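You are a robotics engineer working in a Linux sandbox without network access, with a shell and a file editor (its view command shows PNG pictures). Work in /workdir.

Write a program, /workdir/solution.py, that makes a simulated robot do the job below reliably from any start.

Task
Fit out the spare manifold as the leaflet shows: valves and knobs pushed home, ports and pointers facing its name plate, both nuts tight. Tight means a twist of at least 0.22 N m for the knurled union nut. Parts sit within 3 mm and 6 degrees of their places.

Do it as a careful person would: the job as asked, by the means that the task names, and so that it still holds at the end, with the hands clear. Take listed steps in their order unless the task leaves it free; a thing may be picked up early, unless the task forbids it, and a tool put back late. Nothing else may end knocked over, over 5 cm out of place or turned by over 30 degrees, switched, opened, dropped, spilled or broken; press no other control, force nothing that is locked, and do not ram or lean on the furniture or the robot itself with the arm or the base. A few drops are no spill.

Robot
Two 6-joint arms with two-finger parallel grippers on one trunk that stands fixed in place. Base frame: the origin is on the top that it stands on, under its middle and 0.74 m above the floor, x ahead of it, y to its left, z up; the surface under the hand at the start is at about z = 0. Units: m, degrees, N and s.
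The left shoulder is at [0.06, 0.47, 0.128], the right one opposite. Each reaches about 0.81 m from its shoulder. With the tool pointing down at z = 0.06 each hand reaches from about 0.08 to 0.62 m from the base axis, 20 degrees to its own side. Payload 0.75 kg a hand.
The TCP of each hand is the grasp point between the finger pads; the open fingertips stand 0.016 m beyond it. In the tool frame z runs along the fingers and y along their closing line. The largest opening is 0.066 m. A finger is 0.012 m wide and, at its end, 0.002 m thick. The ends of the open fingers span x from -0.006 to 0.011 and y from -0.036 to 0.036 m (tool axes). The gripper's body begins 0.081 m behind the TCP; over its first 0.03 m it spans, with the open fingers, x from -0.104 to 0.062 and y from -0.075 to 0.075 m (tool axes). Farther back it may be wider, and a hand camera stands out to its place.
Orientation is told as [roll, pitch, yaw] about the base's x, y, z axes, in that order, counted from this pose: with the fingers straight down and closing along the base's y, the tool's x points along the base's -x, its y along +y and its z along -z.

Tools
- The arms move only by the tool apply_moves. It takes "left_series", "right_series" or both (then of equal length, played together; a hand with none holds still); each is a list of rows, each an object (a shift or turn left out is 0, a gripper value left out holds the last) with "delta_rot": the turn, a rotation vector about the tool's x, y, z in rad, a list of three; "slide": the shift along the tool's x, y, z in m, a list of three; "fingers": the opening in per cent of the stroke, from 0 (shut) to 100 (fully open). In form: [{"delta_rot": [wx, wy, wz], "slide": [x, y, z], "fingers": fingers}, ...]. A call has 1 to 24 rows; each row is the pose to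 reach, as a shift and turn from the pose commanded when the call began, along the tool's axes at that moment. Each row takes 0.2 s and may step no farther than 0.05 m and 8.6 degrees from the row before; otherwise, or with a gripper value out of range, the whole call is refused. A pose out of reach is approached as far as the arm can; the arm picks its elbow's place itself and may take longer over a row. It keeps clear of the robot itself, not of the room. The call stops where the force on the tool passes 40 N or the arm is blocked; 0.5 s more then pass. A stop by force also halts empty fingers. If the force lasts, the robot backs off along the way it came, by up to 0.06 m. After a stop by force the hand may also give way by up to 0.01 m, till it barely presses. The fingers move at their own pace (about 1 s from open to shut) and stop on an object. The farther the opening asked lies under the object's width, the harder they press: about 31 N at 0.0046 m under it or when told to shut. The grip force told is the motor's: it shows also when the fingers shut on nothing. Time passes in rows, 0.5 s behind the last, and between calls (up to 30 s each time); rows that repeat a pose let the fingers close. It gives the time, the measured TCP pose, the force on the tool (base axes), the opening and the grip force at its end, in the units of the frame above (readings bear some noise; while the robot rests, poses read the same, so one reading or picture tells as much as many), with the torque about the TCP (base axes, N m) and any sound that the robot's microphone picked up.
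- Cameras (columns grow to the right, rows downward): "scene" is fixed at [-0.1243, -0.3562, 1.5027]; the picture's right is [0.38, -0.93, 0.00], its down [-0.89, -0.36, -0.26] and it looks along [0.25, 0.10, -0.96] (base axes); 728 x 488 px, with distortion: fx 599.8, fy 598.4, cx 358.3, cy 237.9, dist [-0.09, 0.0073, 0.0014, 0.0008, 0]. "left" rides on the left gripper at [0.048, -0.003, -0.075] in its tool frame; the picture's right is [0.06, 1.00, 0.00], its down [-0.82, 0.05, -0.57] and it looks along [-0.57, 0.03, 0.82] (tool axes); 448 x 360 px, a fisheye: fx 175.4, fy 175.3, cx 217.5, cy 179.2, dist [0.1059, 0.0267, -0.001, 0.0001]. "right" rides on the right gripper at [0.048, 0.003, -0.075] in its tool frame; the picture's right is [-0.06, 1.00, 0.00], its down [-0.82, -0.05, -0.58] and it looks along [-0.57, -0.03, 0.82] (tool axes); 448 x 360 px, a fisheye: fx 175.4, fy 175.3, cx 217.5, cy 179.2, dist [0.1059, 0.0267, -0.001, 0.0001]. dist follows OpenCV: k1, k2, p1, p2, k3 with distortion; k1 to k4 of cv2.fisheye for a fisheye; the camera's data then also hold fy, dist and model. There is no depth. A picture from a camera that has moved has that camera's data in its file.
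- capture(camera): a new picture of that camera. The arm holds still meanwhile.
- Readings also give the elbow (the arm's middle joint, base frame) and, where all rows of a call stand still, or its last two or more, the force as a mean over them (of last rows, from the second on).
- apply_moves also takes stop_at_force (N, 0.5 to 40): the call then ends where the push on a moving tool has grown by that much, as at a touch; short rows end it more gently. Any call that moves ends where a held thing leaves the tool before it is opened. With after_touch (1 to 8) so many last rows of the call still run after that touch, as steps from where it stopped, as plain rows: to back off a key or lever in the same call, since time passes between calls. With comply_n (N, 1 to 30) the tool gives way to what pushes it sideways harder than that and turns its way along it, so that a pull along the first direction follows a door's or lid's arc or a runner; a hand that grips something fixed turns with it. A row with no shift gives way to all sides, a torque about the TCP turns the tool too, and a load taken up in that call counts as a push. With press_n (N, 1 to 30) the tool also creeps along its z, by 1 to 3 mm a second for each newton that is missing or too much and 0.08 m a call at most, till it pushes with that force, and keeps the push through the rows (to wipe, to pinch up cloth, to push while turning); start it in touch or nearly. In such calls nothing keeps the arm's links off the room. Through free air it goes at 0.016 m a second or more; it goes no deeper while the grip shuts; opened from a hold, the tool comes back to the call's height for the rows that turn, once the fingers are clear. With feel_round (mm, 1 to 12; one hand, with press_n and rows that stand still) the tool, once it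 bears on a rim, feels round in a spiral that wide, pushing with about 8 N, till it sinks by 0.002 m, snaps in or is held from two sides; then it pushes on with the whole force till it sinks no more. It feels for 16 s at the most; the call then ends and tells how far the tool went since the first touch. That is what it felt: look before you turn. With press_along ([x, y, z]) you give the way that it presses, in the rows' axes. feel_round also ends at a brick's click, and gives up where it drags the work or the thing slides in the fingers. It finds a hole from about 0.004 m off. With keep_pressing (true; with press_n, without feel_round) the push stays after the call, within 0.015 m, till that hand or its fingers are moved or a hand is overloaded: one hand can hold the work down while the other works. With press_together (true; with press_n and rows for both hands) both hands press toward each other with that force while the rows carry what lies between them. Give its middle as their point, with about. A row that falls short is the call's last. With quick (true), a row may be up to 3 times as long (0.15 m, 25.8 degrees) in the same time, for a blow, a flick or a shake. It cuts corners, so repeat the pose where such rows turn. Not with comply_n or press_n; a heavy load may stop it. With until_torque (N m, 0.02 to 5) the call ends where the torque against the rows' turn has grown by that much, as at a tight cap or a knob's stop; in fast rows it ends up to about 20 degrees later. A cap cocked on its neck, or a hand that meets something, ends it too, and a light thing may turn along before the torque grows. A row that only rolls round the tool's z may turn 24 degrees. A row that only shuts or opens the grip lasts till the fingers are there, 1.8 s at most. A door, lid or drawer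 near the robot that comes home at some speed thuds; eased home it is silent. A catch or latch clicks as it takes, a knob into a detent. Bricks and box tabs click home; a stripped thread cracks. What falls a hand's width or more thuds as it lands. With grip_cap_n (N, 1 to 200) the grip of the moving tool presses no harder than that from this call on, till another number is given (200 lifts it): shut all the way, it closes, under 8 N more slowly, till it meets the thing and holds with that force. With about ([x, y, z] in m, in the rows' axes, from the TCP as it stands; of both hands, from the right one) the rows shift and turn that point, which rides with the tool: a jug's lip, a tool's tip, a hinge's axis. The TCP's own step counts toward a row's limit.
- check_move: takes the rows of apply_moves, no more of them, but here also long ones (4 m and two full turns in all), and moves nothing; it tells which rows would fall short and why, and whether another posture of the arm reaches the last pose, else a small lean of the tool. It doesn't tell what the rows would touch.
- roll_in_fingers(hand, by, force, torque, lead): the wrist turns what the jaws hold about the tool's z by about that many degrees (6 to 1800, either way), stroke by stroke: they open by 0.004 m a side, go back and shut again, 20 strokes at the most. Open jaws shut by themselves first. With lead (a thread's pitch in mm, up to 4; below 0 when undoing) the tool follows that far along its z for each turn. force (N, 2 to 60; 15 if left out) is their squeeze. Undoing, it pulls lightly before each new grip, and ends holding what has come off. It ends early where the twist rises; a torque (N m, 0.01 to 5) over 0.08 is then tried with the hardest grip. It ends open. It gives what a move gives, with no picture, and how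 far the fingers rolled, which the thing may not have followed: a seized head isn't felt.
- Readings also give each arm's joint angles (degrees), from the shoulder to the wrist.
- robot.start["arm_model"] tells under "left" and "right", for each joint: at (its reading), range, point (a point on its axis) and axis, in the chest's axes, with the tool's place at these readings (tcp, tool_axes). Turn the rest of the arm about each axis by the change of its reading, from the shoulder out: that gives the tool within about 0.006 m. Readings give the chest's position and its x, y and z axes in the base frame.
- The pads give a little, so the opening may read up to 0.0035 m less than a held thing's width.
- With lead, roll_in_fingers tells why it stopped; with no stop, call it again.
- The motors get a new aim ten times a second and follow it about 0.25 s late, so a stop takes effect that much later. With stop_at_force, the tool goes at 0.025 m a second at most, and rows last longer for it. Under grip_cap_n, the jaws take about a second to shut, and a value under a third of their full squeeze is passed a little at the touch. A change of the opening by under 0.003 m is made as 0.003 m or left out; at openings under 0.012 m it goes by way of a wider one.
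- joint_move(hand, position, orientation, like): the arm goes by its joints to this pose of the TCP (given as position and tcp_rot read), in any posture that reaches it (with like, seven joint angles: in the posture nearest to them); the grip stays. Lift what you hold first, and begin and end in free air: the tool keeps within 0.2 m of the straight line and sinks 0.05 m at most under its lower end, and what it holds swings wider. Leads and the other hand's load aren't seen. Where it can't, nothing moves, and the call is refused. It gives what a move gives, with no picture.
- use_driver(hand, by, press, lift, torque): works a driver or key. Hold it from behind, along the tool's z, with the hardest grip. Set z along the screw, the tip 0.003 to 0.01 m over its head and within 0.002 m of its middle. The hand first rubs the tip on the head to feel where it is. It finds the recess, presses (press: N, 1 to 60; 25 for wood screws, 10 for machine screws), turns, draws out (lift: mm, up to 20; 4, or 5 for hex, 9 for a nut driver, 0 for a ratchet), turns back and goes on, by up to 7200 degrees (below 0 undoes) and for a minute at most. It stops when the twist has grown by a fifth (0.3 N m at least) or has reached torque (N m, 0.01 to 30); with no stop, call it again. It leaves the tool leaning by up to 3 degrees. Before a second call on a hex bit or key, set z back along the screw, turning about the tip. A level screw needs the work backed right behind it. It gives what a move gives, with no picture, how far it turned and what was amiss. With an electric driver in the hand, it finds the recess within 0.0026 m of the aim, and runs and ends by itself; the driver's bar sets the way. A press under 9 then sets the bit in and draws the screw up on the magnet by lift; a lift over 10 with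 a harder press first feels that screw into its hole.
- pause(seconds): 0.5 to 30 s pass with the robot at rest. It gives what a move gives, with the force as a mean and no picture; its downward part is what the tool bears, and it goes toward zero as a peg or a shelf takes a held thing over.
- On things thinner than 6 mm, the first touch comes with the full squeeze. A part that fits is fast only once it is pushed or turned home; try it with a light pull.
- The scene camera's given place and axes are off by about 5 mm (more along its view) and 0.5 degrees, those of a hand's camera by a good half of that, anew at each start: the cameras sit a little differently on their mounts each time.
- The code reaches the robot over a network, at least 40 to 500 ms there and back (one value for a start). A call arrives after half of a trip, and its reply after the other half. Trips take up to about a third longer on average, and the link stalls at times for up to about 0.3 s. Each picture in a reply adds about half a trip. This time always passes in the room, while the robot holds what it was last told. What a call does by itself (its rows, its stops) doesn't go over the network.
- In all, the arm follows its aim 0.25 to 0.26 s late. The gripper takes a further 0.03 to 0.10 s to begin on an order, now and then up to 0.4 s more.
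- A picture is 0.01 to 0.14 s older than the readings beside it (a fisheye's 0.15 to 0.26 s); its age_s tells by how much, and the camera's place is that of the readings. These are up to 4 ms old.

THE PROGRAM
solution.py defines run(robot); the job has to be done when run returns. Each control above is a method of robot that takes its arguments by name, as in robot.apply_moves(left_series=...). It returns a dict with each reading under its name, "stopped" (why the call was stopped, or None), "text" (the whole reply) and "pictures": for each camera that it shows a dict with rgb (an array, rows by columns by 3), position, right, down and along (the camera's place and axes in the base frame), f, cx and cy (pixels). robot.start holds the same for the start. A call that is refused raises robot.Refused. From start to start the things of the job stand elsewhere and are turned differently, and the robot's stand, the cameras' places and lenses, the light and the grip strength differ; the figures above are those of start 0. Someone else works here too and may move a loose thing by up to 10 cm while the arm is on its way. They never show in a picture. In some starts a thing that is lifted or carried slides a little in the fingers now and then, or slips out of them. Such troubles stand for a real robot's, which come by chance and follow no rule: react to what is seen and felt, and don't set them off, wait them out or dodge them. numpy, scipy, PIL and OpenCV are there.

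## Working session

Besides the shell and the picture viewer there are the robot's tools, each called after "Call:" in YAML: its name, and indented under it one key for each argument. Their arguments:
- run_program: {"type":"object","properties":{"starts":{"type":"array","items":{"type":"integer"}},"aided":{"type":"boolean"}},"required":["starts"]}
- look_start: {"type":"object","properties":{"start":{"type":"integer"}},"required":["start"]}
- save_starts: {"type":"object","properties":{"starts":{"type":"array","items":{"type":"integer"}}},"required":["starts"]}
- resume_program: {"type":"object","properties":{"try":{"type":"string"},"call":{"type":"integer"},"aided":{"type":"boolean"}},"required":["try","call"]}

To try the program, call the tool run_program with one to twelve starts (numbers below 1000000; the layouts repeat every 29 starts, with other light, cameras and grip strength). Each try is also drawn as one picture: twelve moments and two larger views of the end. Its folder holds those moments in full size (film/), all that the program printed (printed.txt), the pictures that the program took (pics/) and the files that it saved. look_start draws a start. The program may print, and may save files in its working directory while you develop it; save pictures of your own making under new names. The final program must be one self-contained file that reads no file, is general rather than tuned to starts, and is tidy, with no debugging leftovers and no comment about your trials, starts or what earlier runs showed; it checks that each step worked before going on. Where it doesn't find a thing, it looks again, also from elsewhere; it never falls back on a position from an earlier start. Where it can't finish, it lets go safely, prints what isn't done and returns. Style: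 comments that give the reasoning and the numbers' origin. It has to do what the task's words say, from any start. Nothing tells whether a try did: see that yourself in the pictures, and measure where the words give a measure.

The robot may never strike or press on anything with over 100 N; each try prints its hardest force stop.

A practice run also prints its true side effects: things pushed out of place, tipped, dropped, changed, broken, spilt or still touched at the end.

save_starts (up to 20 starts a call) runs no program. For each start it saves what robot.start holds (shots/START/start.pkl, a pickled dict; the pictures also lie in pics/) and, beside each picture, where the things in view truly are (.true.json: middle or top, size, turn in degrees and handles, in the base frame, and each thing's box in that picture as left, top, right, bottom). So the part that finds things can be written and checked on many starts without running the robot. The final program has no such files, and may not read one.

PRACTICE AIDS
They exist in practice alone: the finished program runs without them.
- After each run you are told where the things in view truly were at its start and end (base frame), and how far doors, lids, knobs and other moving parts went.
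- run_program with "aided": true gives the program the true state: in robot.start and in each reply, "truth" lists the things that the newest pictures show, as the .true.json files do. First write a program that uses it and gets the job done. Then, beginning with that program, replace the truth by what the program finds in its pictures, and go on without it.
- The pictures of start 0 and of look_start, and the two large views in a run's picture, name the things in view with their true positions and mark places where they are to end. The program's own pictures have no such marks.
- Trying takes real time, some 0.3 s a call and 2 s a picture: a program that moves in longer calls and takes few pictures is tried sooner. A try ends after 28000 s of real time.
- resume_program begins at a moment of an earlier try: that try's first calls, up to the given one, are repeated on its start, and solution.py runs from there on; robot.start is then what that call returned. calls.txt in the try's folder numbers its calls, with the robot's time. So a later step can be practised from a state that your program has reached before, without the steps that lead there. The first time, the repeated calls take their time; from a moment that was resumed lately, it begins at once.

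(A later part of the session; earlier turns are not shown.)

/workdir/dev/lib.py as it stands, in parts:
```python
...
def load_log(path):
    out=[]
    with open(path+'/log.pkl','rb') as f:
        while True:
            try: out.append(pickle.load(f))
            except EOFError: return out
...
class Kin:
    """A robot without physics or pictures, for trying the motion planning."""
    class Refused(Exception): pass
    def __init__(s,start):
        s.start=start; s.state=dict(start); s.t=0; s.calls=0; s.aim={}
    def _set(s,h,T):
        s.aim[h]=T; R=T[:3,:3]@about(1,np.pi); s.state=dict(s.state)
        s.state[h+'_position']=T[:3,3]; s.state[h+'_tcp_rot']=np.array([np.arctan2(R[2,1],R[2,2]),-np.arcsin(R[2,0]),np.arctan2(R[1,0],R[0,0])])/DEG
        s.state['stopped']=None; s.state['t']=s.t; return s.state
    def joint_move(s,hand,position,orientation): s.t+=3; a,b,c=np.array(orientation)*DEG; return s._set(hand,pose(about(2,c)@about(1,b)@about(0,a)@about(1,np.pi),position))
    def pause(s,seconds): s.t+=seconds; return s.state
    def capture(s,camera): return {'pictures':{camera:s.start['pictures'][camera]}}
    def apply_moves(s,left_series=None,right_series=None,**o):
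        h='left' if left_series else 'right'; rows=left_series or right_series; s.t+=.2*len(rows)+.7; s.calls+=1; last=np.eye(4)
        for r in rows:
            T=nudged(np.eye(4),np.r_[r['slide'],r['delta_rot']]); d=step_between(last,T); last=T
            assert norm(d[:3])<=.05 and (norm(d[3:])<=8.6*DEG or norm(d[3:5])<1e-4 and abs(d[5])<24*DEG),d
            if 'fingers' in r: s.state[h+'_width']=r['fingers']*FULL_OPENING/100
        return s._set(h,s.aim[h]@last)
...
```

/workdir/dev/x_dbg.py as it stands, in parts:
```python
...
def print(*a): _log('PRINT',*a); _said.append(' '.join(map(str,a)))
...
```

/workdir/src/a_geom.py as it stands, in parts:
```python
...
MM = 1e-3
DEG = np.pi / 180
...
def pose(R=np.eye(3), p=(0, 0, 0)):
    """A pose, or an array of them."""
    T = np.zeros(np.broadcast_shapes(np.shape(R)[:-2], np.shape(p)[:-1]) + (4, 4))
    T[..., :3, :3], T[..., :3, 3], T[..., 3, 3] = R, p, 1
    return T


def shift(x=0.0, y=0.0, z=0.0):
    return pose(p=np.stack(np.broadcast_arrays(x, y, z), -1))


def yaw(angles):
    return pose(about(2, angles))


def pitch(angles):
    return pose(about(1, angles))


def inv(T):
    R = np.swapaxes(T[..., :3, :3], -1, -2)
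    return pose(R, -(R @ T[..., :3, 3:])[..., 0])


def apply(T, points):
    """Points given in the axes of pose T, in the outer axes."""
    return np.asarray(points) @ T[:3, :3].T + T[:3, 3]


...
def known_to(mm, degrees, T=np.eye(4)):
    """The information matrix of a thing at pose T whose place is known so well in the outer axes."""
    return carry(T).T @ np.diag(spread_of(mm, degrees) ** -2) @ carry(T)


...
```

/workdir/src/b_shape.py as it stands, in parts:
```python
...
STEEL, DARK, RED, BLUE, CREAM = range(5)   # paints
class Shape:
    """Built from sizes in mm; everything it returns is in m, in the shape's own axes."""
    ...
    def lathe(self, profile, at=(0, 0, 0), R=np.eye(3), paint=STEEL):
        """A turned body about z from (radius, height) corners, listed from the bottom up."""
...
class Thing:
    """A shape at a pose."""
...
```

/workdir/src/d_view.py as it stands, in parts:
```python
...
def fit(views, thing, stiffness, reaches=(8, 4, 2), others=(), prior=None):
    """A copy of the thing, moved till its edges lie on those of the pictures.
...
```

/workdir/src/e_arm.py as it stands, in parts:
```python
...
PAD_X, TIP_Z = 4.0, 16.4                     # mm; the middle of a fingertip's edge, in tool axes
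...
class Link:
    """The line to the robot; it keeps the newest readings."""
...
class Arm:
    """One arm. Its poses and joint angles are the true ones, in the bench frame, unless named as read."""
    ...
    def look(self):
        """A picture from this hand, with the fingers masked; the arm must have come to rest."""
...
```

View /tmp/a.png

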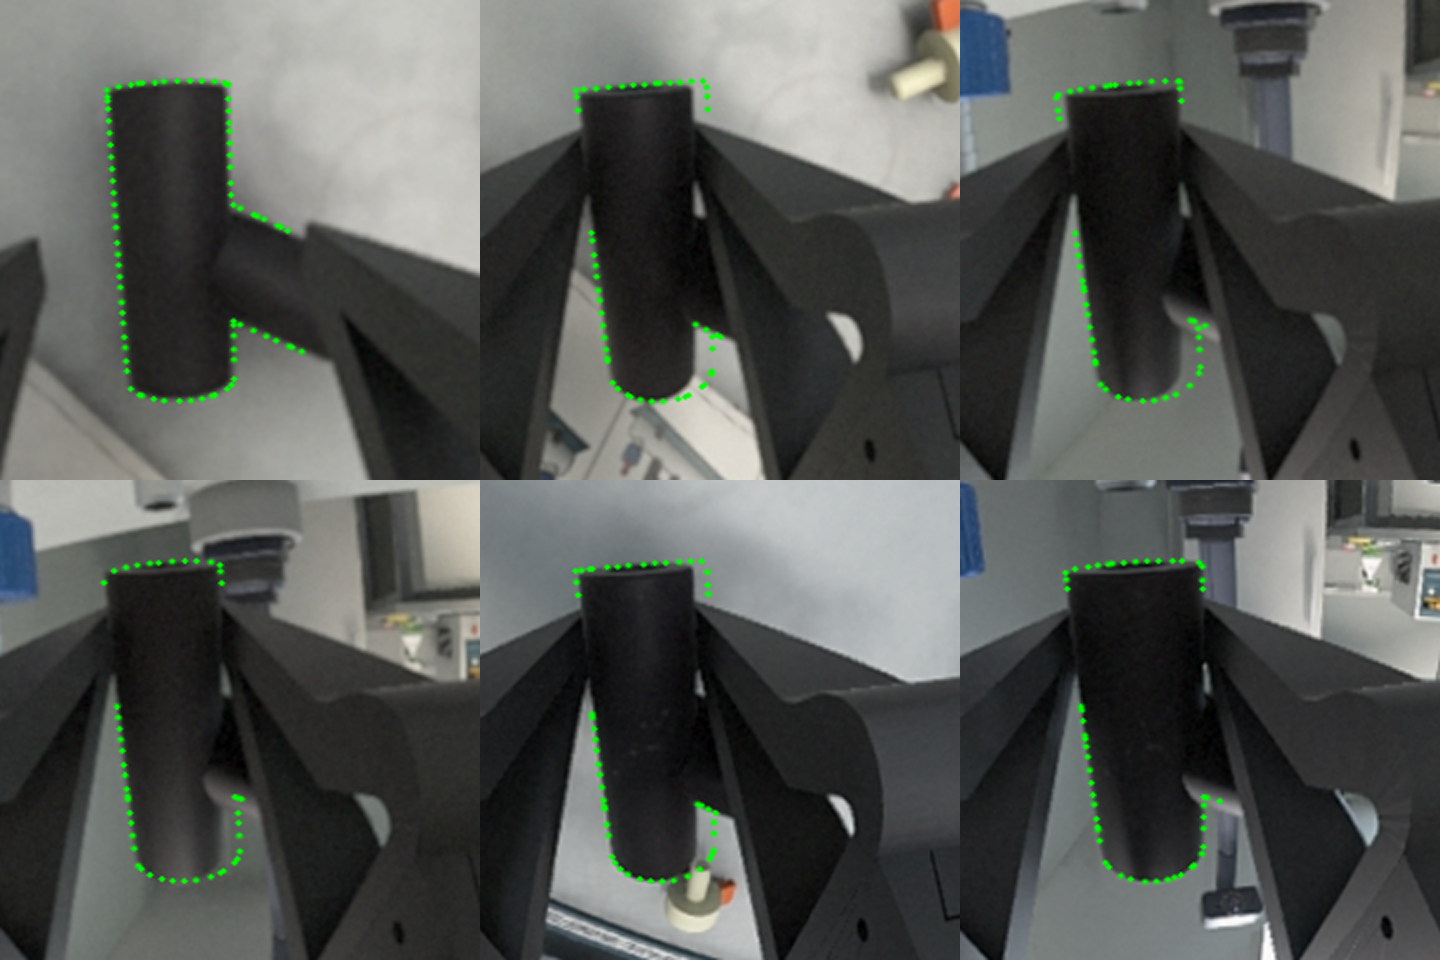

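```bash
cd /workdir/dev; export OMP_NUM_THREADS=1; python - <<'E'
from lib import *
for run in (0,2,5):
    L=load_log('/workdir/runs/019_start%d'%run); last=None; out=[]
    for i,(n,k,r) in enumerate(L):
        if i<310 or n!='apply_moves': continue
        h='left' if 'left_series' in k else 'right'
        w,f=r[h+'_width'],r[h+'_finger_force']
        cur=(round(w*1e3),f>5)
        if cur!=last and (f>5 or last and last[1]): out.append('%d%s:%.1f/%.0fN z%.0f'%(i,h[0],w*1e3,f,r[h+'_position'][2]*1e3))
        last=cur
    print(run,' '.join(out[:70]))
E
grep -n "valve" x_exp.py x[1-9].py | head -20
```

```text
0 311r:38.4/30N z108 316r:52.2/0N z107 320r:38.8/31N z108 325r:51.7/0N z107 329r:38.8/31N z108 334r:51.9/0N z107 338r:38.8/31N z108 342r:51.7/0N z107 347r:38.8/32N z110 351r:52.6/0N z110 365r:24.7/32N z21 366r:24.5/31N z73 369r:27.9/32N z120 371r:29.1/31N z112 427r:46.2/0N z24 448r:24.5/31N z23 452r:27.9/32N z121 454r:29.1/31N z112 547r:46.2/0N z25 573r:24.9/30N z26 574r:24.5/31N z81
2 310r:39.1/31N z107 312r:52.0/0N z106 318r:38.9/31N z109 319r:38.5/31N z109 323r:51.7/0N z109 337r:24.8/32N z24 338r:24.5/31N z80 352r:24.7/31N z109 353r:24.5/32N z123 364r:24.7/31N z110 365r:24.5/31N z126 370r:24.7/31N z110 371r:24.5/32N z125 376r:24.7/31N z110 377r:24.5/31N z125 429r:23.4/32N z37 430r:24.3/31N z43 583r:23.4/31N z39 585r:23.6/31N z36 596r:23.4/31N z38 598r:24.1/31N z41 603r:23.4/31N z36 604r:24.1/31N z42 664r:23.2/31N z40 665r:23.9/31N z45 670r:23.2/31N z39 671r:24.1/31N z44 676r:23.4/31N z40 677r:24.1/31N z44 682r:23.4/31N z40 683r:24.1/31N z45 688r:23.4/31N z40 689r:24.1/32N z43 694r:23.4/31N z40 695r:24.1/30N z43 732r:23.4/31N z40 733r:24.1/31N z43 814r:23.2/30N z38 815r:24.1/31N z43 820r:23.4/31N z38 821r:24.1/31N z42 826r:23.2/31N z38 827r:24.1/31N z43 832r:23.4/31N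 z38 833r:24.1/31N z44 838r:23.2/31N z38 839r:24.1/31N z42 844r:23.4/31N z38 845r:24.1/31N z44 977r:23.4/31N z37 978r:23.9/31N z43 982r:23.4/31N z39 983r:23.8/30N z39
5 310r:38.4/33N z109 312r:52.4/0N z109 357r:24.6/33N z24 358r:24.4/33N z76 453r:46.0/0N z28 464r:24.4/33N z22 471r:26.0/34N z116 472r:29.0/33N z116 502r:46.0/0N z24 527r:24.4/32N z22 534r:28.8/33N z118 572r:46.0/0N z23 584r:23.9/33N z28 635r:45.8/0N z41 669r:24.4/33N z22 756r:23.2/33N z30 757r:24.2/33N z36 762r:23.2/33N z30 763r:24.2/33N z37 768r:23.2/33N z31 769r:23.9/33N z38 774r:23.2/32N z30 775r:23.9/33N z38 780r:23.2/33N z30 781r:23.9/33N z37 786r:23.2/33N z30 787r:23.9/33N z38 841r:23.2/34N z30 842r:23.9/32N z38 874r:23.2/33N z31 875r:23.9/33N z39 904r:23.2/33N z31 905r:23.9/33N z37 951r:23.2/33N z30 952r:23.9/33N z37 957r:23.2/33N z30 958r:23.9/33N z37 963r:23.2/33N z30 964r:23.9/33N z37 969r:23.2/33N z30 970r:23.9/32N z37 975r:23.2/32N z30 976r:23.9/33N z37 981r:23.2/33N z30 982r:23.9/33N z36 990r:23.2/33N z30 991r:23.9/33N z38 996r:23.2/33N z30 997r:23.9/33N z38 1008r:23.2/33N z30 1009r:23.9/34N z39 1014r:23.2/33N z30 1015r:23.9/33N z38 1020r:23.2/33N z30 1021r:23.9/33N z37 1053r:23.2/33N z31 1054r:23.9/33N z37 1107r:23.2/33N z32 1108r:23.9/33N z38 1113r:23.2/33N z31 1114r:23.9/33N z38 1125r:23.2/33N z31 1126r:23.9/33N z37 1131r:23.2/33N z32 1132r:23.9/33N z36 1137r:23.2/33N z31 1138r:23.9/33N z38 1183r:23.2/33N z32 1184r:23.9/32N z36 1188r:23.2/33N z31
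x2.py:4:        T, v = find(a, 'valve', (.074, -.165))
x2.py:8:        G, goal = simple_plan(a, 'valve', T, grasps, goals, .044, man)
x2.py:9:        H = pick(a, 'valve', T, v, G, .044); X['H'] = H; X['goal'] = goal
x2.py:10:        over(a, shift(z=.04) @ goal @ inv(H)); v = a.look(); print(sight(a, v, [(SHAPES['valve'], a.tool @ H)])); H = in_hand(a, 'valve', H)
x2.py:11:        print(settle(a, shift(z=.026) @ goal @ inv(H), .6, 6)); v = a.look(); shot(v, [(MANIFOLD, np.eye(4)), (SHAPES['valve'], a.tool @ H)], 'hover')
x2.py:15:        in_hand(a, 'valve', H, 'seated')
x2.py:16:        a.grip(.044); v = a.look(); shot(v, [(SHAPES['valve'], goal)], 'open')
x2.py:18:        T2, share, _ = fit([v], SHAPES['valve'], goal, known_to((2, 2, 10), (4, 4, 15)), (10, 6, 3, 2), (), by_colour); print('final', step_between(goal, T2) / SU, share); X['valve'] = T2
x2.py:19:        shot(v, [(SHAPES['valve'], T2)], 'after')
x3.py:2:    link, arms, X = restore(robot, '007_start0'); a = arms['right']; man = [Thing('m', MANIFOLD, np.eye(4))]; S = SHAPES['valve']
x3.py:4:        T = X['valve']; T = shift(0, -.032, T[2, 3]) @ turn(EZ, heading(T[:3, 0])); goal = shift(0, -.032, .0652) @ turn(EZ, np.pi)
x3.py:7:        T2, share, _ = fit([v], S, T, known_to((1, 1, 3), (2, 2, 10)), (6, 3, 2), (), by_colour); print('valve', step_between(T, T2) / SU, share); T = T2
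x3.py:16:        T2, share, _ = fit([v], S, goal, known_to((1, 1, 3), (2, 2, 10)), (6, 3, 2), (), by_colour); print('valve', step_between(goal, T2) / SU, share); shot(v, [(S, T2)], 'after'); X['valve'] = T2
x3.py:17:        man.append(Thing('valve', S, T2)); print('calls', len(LOG) - 1)
x3.py:23:        over(a, shift(z=.04) @ goal @ inv(H)); v = a.look(); print(sight(a, v, [(S, a.tool @ H), (SHAPES['valve'], X['valve'])])); H = in_hand(a, 'knob', H); tell(a, 'over')
x3.py:24:        print(settle(a, shift(z=.024) @ goal @ inv(H), .6, 6)); link.call('pause', seconds=.5); v = a.look(); shot(v, [(SHAPES['valve'], X['valve']), (S, a.tool @ H)], 'hover')
x4.py:2:    link, arms, X = restore(robot, '008_start0'); a = arms['right']; man = [Thing('m', MANIFOLD, np.eye(4))]; S = SHAPES['valve']
x4.py:4:        man.append(Thing('valve', S, X['valve']))
x4.py:10:        over(a, shift(z=.04) @ goal @ inv(H)); v = a.look(); print(sight(a, v, [(S, a.tool @ H), (SHAPES['valve'], X['valve'])])); H = in_hand(a, 'knob', H); tell(a, 'over')
x4.py:11:        print(settle(a, shift(z=.024) @ goal @ inv(H), .6, 6)); link.call('pause', seconds=.5); v = a.look(); shot(v, [(SHAPES['valve'], X['valve']), (S, a.tool @ H)], 'hover')
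```

```bash
cd /workdir/dev; export OMP_NUM_THREADS=1; for r in 0 5; do grep "held w.*valve\[.* 14[0-9]\.\|take.*valve\|sunk.* 1[5-9]\.[0-9]\] F\|sunk True" ../runs/019_start$r/dbg.txt | awk '$1>350 && $1<600' | sed -e 's/  */ /g; s/\[ /[/g; s/ vs last \[[^]]*\]//; s/ [0-9]*s / /' | cut -c1-160 | head -24; echo; done
```

```text
357 take right valve[-211.7 -49.9 13.5] tilt90 hd123 s1.38(e0.79) err[-0.7 0.1 -1.5] tt90 ty123 band [0. 0. 14.] lean 75 cost 0.3 toolz [-0.2 -0.2 -1. ]
370 held w27.9 vs plan [0.2 0.1 2.9 -3.5 0.4 -0.7] valve[-10.1 79.1 144. ] tilt4 hd-115 s1.44(e0.75) err[-1.1 0.1 0. ] tt5 ty-29
374 sunk False [-1.2 0.4 17.4] F [3.1 1.9 3.1] w29.1
376 held w29.1 vs plan [0.5 0. 1.9 9.6 1.1 2.7] valve[-10. 79.1 143.5] tilt1 hd-118 s1.56(e0.79) err[-4. 2.1 0.5] tt1 ty-18
377 held w29.1 vs plan [0.5 0. 1.3 11.2 1.8 2.9] valve[-10.1 79.2 143.6] tilt2 hd-119 s1.56(e0.79) err[-4.1 2.2 -0.4] tt1 ty-18
426 sunk True [0.9 -1.1 2. ] F [-0.8 1. 5.9] w29.1
430 take right valve[-73.4 -80.6 16.9] tilt86 hd74 s1.39(e0.75) err[-0.4 0.4 -1.1] tt85 ty165 band [0. 0. 14.] lean 90 cost 0.3 toolz [0.1 -0. -1. ]
440 take right valve[-196.6 -137. 14.4] tilt90 hd172 s1.38(e0.79) err[-0.6 0. -0.6] tt90 ty172 band [0. 0. 14.] lean 75 cost 0.3 toolz [-0. -0.3 -1. ]
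453 held w27.9 vs plan [-0.7 -0.1 3.5 -4.3 -0.3 -0.9] valve[-8.5 81.7 144.9] tilt3 hd-114 s1.45(e0.75) err[-1.5 0.7 -0.1] tt4 ty-28
459 held w29.1 vs plan [-0.5 -0.2 2.9 8.6 0. 2.6] valve[-8.2 79.8 144.1] tilt1 hd-118 s1.51(e0.77) err[-4.2 1.8 0.1] tt2 ty-19
460 held w29.1 vs plan [-0.4 -0.2 2. 10.4 1.2 3. ] valve[-8.1 80.1 144.5] tilt2 hd-120 s1.53(e0.78) err[-4.1 2.1 -0.5] tt2 ty-19
546 sunk True [1.4 -0.8 2.2] F [-0.7 1.6 4.8] w29.1
552 take right valve[82.8 -466.5 14.8] tilt90 hd-92 s1.49(e0.83) err[0.8 -0.5 -0.2] tt90 ty-92 band [0. 0. 14.] lean 75 cost 0.4 toolz [0.3 0. -1. ]
565 take right valve[-73.4 -82.1 16. ] tilt87 hd74 s1.39(e0.75) err[-0.4 -1.1 -2. ] tt85 ty165 band [0. 0. 14.] lean 90 cost 0.3 toolz [0. -0. -1.]
579 held w24.5 vs plan [-3.7 0.5 11.9 -10.9 1.2 1.1] valve[-2.7 115.4 148.9] tilt6 hd121 s1.11(e0.59) err[7.3 2.4 3.9] tt3 ty-160
583 sunk False [-1.5 0.3 19.2] F [0.1 -7.6 8.2] w24.5
585 held w24.5 vs plan [-4.1 0.3 12.9 -14.6 1.3 1. ] valve[-11.3 112.4 145.1] tilt1 hd124 s1.10(e0.57) err[6.7 1.4 4.1] tt3 ty-161
589 sunk False [-1.2 0.1 19.3] F [1.3 -8.4 6.7] w24.5
591 held w24.5 vs plan [-4.2 -0. 13.4 -15.2 0.9 0.6] valve[-11. 113. 145.9] tilt1 hd121 s1.14(e0.60) err[7. 1. 4.9] tt3 ty-165
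595 sunk False [-1.3 0.1 19.7] F [-1.8 -9.4 7.4] w24.5
597 held w24.5 vs plan [-4.3 -0. 14.1 -15.5 0.4 0.7] valve[-9.1 112.4 144.7] tilt1 hd121 s1.13(e0.59) err[7.9 0.4 4.7] tt2 ty-165

363 held w24.4 vs plan [-3.7 0.3 6.1 -5.5 -0.1 -1. ] valve[-8. 113.3 145.7] tilt2 hd118 s0.95(e0.51) err[4. 1.3 1.7] tt2 ty-159
369 held w24.4 vs plan [-5. 0.4 8.8 -10.5 1.9 0.6] valve[-10.7 113.2 145.9] tilt2 hd126 s1.09(e0.57) err[5.3 2.2 3.9] tt2 ty-156
375 held w24.4 vs plan [-4.1 0.2 8.6 -9.7 -2.4 -1.1] valve[-14.8 113.4 143.5] tilt5 hd120 s0.92(e0.49) err[4.2 1.4 2.5] tt3 ty-161
379 sunk False [-3. 1.1 18.3] F [0.2 -5.7 5.6] w24.4
381 held w24.4 vs plan [-4.5 0.3 9.5 -8.4 -2.5 -0.8] valve[-10.1 113.2 144.2] tilt1 hd120 s0.98(e0.53) err[4.9 2.2 3.2] tt2 ty-160
385 sunk False [-2.1 1.2 18.7] F [1.2 -6.7 6.2] w24.4
387 held w24.4 vs plan [-4.2 0.3 9.8 -8.4 -4.1 -1.2] valve[-14.1 112.7 143.3] tilt2 hd121 s0.89(e0.49) err[4.9 1.7 2.3] tt2 ty-159
391 sunk False [-2.9 1.1 18.2] F [-0.7 -9.6 6.2] w24.4
393 held w24.4 vs plan [-4.4 0.2 10. -8.1 -3.6 -1.2] valve[-13.3 116.3 142.2] tilt0 hd121 s0.93(e0.51) err[5.7 2.3 2.2] tt3 ty-159
397 sunk False [-2.8 1.7 18.4] F [0.7 -4.3 5.8] w24.4
399 held w24.4 vs plan [-5.2 0.2 11.3 -10.5 -1.4 -0.1] valve[-11. 113. 146.7] tilt3 hd124 s1.07(e0.56) err[7. 3. 3.7] tt3 ty-159
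452 sunk True [1.8 -2. 2.7] F [1. -1.1 6.8] w24.2
456 take right valve[-186.7 -142.2 14.8] tilt90 hd122 s1.49(e0.80) err[-0.7 -0.2 -0.2] tt90 ty121 band [0. 0. 14.] lean 75 cost 0.3 toolz [-0.2 -0.1 -1. ]
469 held w24.4 vs plan [-1.1 0.2 6.3 -6.3 -4.8 -4.7] valve[-12.1 82.3 145.6] tilt2 hd-111 s0.92(e0.49) err[-1.1 -0.7 -1.4] tt5 ty-30
475 held w29.2 vs plan [-1.8 -0.9 7.5 8.6 -5.8 1.8] valve[-13.6 81.9 143.2] tilt1 hd-120 s1.37(e0.71) err[-5.6 2.9 -0.8] tt7 ty-22
479 sunk False [-2.9 0.3 16.6] F [12.1 9.6 9.7] w29.2
481 held w29.2 vs plan [-0.5 0.2 3.5 13.4 -0.9 4. ] valve[-7.2 78. 142.5] tilt5 hd-109 s1.31(e0.67) err[-6.2 2. -2.5] tt8 ty-7
482 held w29.2 vs plan [-0.4 0.2 1.8 15. 1.2 4. ] valve[-6.6 78. 144.5] tilt7 hd-111 s1.39(e0.71) err[-5.6 2. -0.5] tt8 ty-7
501 sunk True [-1.1 -2.6 2.3] F [-0.2 0.9 3.5] w29.2
507 take right valve[181.8 -160. 14.6] tilt90 hd164 s1.47(e0.82) err[-0.2 0. -0.4] tt90 ty164 band [0. 0. 14.] lean 75 cost 0.3 toolz [-0.1 -0.2 -1. ]
518 take right valve[-171.8 21.5 14.2] tilt91 hd152 s1.49(e0.80) err[-0.8 -0.5 -0.8] tt90 ty152 band [0. 0. 14.] lean 75 cost 0.3 toolz [-0.1 -0.3 -1. ]
532 held w24.4 vs plan [-1.2 0.6 6.5 -6.6 -4.4 -4.2] valve[-13.5 79.1 141.6] tilt2 hd-113 s1.02(e0.55) err[-1.5 -0.9 -1.4] tt7 ty-30
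538 held w29.2 vs plan [-0.8 0.2 4.9 8.3 -1.9 2.9] valve[-12.4 82.3 143.8] tilt4 hd-120 s1.38(e0.72) err[-4.4 2.3 -0.2] tt7 ty-21
545 held w29.2 vs plan [-0.6 0.1 2.7 11.2 0.5 3.1] valve[-7.8 77.6 144.2] tilt3 hd-106 s1.44(e0.73) err[-4.8 0.6 0.2] tt4 ty-5
```

```bash
cd /workdir/dev; export OMP_NUM_THREADS=1; cat > /tmp/sq.py <<'E'
import sys; sys.path.insert(0,'/workdir/dev')
from lib import *
import lib
class Squashed(Shape):
    def __init__(s, shape, A):
        s.__dict__.update(shape.__dict__); s.round, s.A, s.B = shape, A, np.linalg.inv(A)
    def edges(s, eye):
        P,t,o,paint = s.round.edges(s.B@eye); return P@s.A, t@s.A, o@s.B, paint
    def depths(s, eye, d, grow=0.): return s.round.depths(s.B@eye, d@s.B, grow)
body=Shape(1).lathe([(15,0),(15,78)],paint=DARK)
ims=[];names=[]
for run,calls in ((0,(367,370,376,450,453,459)),(5,(466,469,475,529,532,538))):
    L=load_log('/workdir/runs/019_start%d'%run); link=Link(Kin(L[0][2])); arm=Arm(link,'right')
    for i in calls:
        assert L[i][0]=='capture',(i,L[i][0])
        link.readings=L[i-1][2]; link.picture=lambda c:L[i][2]['pictures']['right']
        v=arm.look(); v.pose=arm.mount; v.arms=[]; w=arm.width
        G=inv(shift(z=.014)@yaw(0)@pitch(np.pi+75*DEG)@shift(-PAD_X*MM,0,(8-TIP_Z)*MM))
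        if apply(G,[0,0,.07])[0]>0: G=inv(shift(z=.014)@pitch(np.pi-75*DEG)@shift(-PAD_X*MM,0,(8-TIP_Z)*MM))
        out=[]
        for sx in (1,):
          for add in (0,.9,1.5):
            s=min(1,(w/MM+add)/30) if w<.0289 else 1
            for sx in (s,1,s**-.5):
                t=Thing('valve',Squashed(body,np.diag([sx,s,1])),G)
                t=fit([v],t,known_to((4,1,4),(2,6,.1),shift(z=-.014)),(10,6,3,2,2))
                out.append('%.2f'%t.share+str(np.round(np.r_[t.pose[[0,2],3]*1e3,np.arctan2(t.pose[2,2],-t.pose[0,2])/DEG],1)))
                if s==1: break
            if s==1: break
        print(run,i,'w%.1f'%(w*1e3),' '.join(out[:9]).replace('  ',' '))
E
python /tmp/sq.py
```

```text
0 367 w24.5 0.68[ 19.9  8.7 -12.5] 0.63[ 19.2  9.8 -11.3] 0.57[ 18.5 11. -10.4] 0.67[ 19.3 11.4 -14.1] 0.69[ 18.7 12. -12.9] 0.69[ 18.4 12.9 -12.7] 0.62[ 18.9 12.7 -14.9] 0.68[ 18.5 13.1 -13.7] 0.70[ 18.2 13.8 -13.4]
0 370 w27.9 0.62[ 19.5  8. -10.3] 0.58[19.  8.4 -9.3] 0.55[18.8 8.7 -8.9] 0.69[ 18.9 10.4 -11.8] 0.69[ 18.8 10.7 -11.6] 0.68[ 18.7 10.9 -11.5] 0.70[ 18.5 11.9 -12.6] 0.70[ 18.5 12.1 -12.5] 0.70[ 18.4 12.1 -12.5]
0 376 w29.1 0.66[ 18.5 12.2 -12.7]
0 450 w24.5 0.72[ 19.3  8.9 -12.4] 0.67[ 18.5 10.7 -11.9] 0.60[ 17.5 15.7 -15.2] 0.70[ 18.7 11.4 -13.9] 0.72[ 18.1 12.4 -13. ] 0.72[ 17.7 13.2 -12.9] 0.67[ 19.  8.7 -11.1] 0.71[ 17.8 13.4 -13.7] 0.72[ 17.5 14.2 -13.5]
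0 453 w27.9 0.61[ 18.7  8.9 -10.9] 0.56[ 18.2  9.4 -10. ] 0.56[ 17.8 10.3 -10.1] 0.69[ 18.1 11.4 -12.3] 0.68[ 17.9 11.7 -12.2] 0.67[ 17.8 12. -12.2] 0.68[ 17.7 12.7 -13.1] 0.69[ 17.6 12.9 -13. ] 0.69[ 17.6 12.9 -12.9]
0 459 w29.1 0.67[ 17.6 12.9 -13.2]
5 466 w24.4 0.70[ 18.9  9. -12.8] 0.66[ 18.1 10.7 -12.2] 0.60[ 17.1 16.4 -16.3] 0.69[ 18.3 11.2 -14. ] 0.71[ 17.7 12.3 -13.2] 0.71[ 17.3 13.4 -13.3] 0.65[ 18.1 12.1 -14.4] 0.70[ 17.5 13.4 -13.9] 0.72[ 17.2 14. -13.6]
5 469 w24.4 0.68[ 18.6  9.4 -12.8] 0.66[ 17.9 10.6 -11.8] 0.59[ 16.9 17. -16.8] 0.64[ 18.  11.5 -14.1] 0.68[ 17.4 12.5 -13.1] 0.68[ 17.  13.2 -12.7] 0.62[ 18.4  8.9 -11.4] 0.64[ 17.2 13.3 -13.6] 0.67[ 16.9 13.9 -13.3]
5 475 w29.2 0.68[ 17.3 12.2 -12.8]
5 529 w24.4 0.70[ 18.7  9.8 -12.7] 0.68[ 17.9 11.4 -12.1] 0.60[ 16.9 17.1 -16.1] 0.69[ 18.1 12. -13.9] 0.71[ 17.5 13. -13.1] 0.70[ 17.1 14.2 -13.1] 0.68[ 18.3  9.9 -11.7] 0.71[ 17.2 14. -13.7] 0.71[ 16.9 14.7 -13.5]
5 532 w24.4 0.67[ 18.5 10.3 -12.9] 0.65[ 17.7 11.8 -12.1] 0.56[ 16.9 15.6 -14.5] 0.62[ 18.  11.7 -13.3] 0.66[ 17.3 13.5 -13.2] 0.67[ 16.9 14.3 -12.9] 0.63[ 18.3  9.1 -10.8] 0.62[ 17.2 13.5 -12.9] 0.66[ 16.7 14.9 -13.3]
5 538 w29.2 0.66[ 17.2 13.2 -12.8]
```

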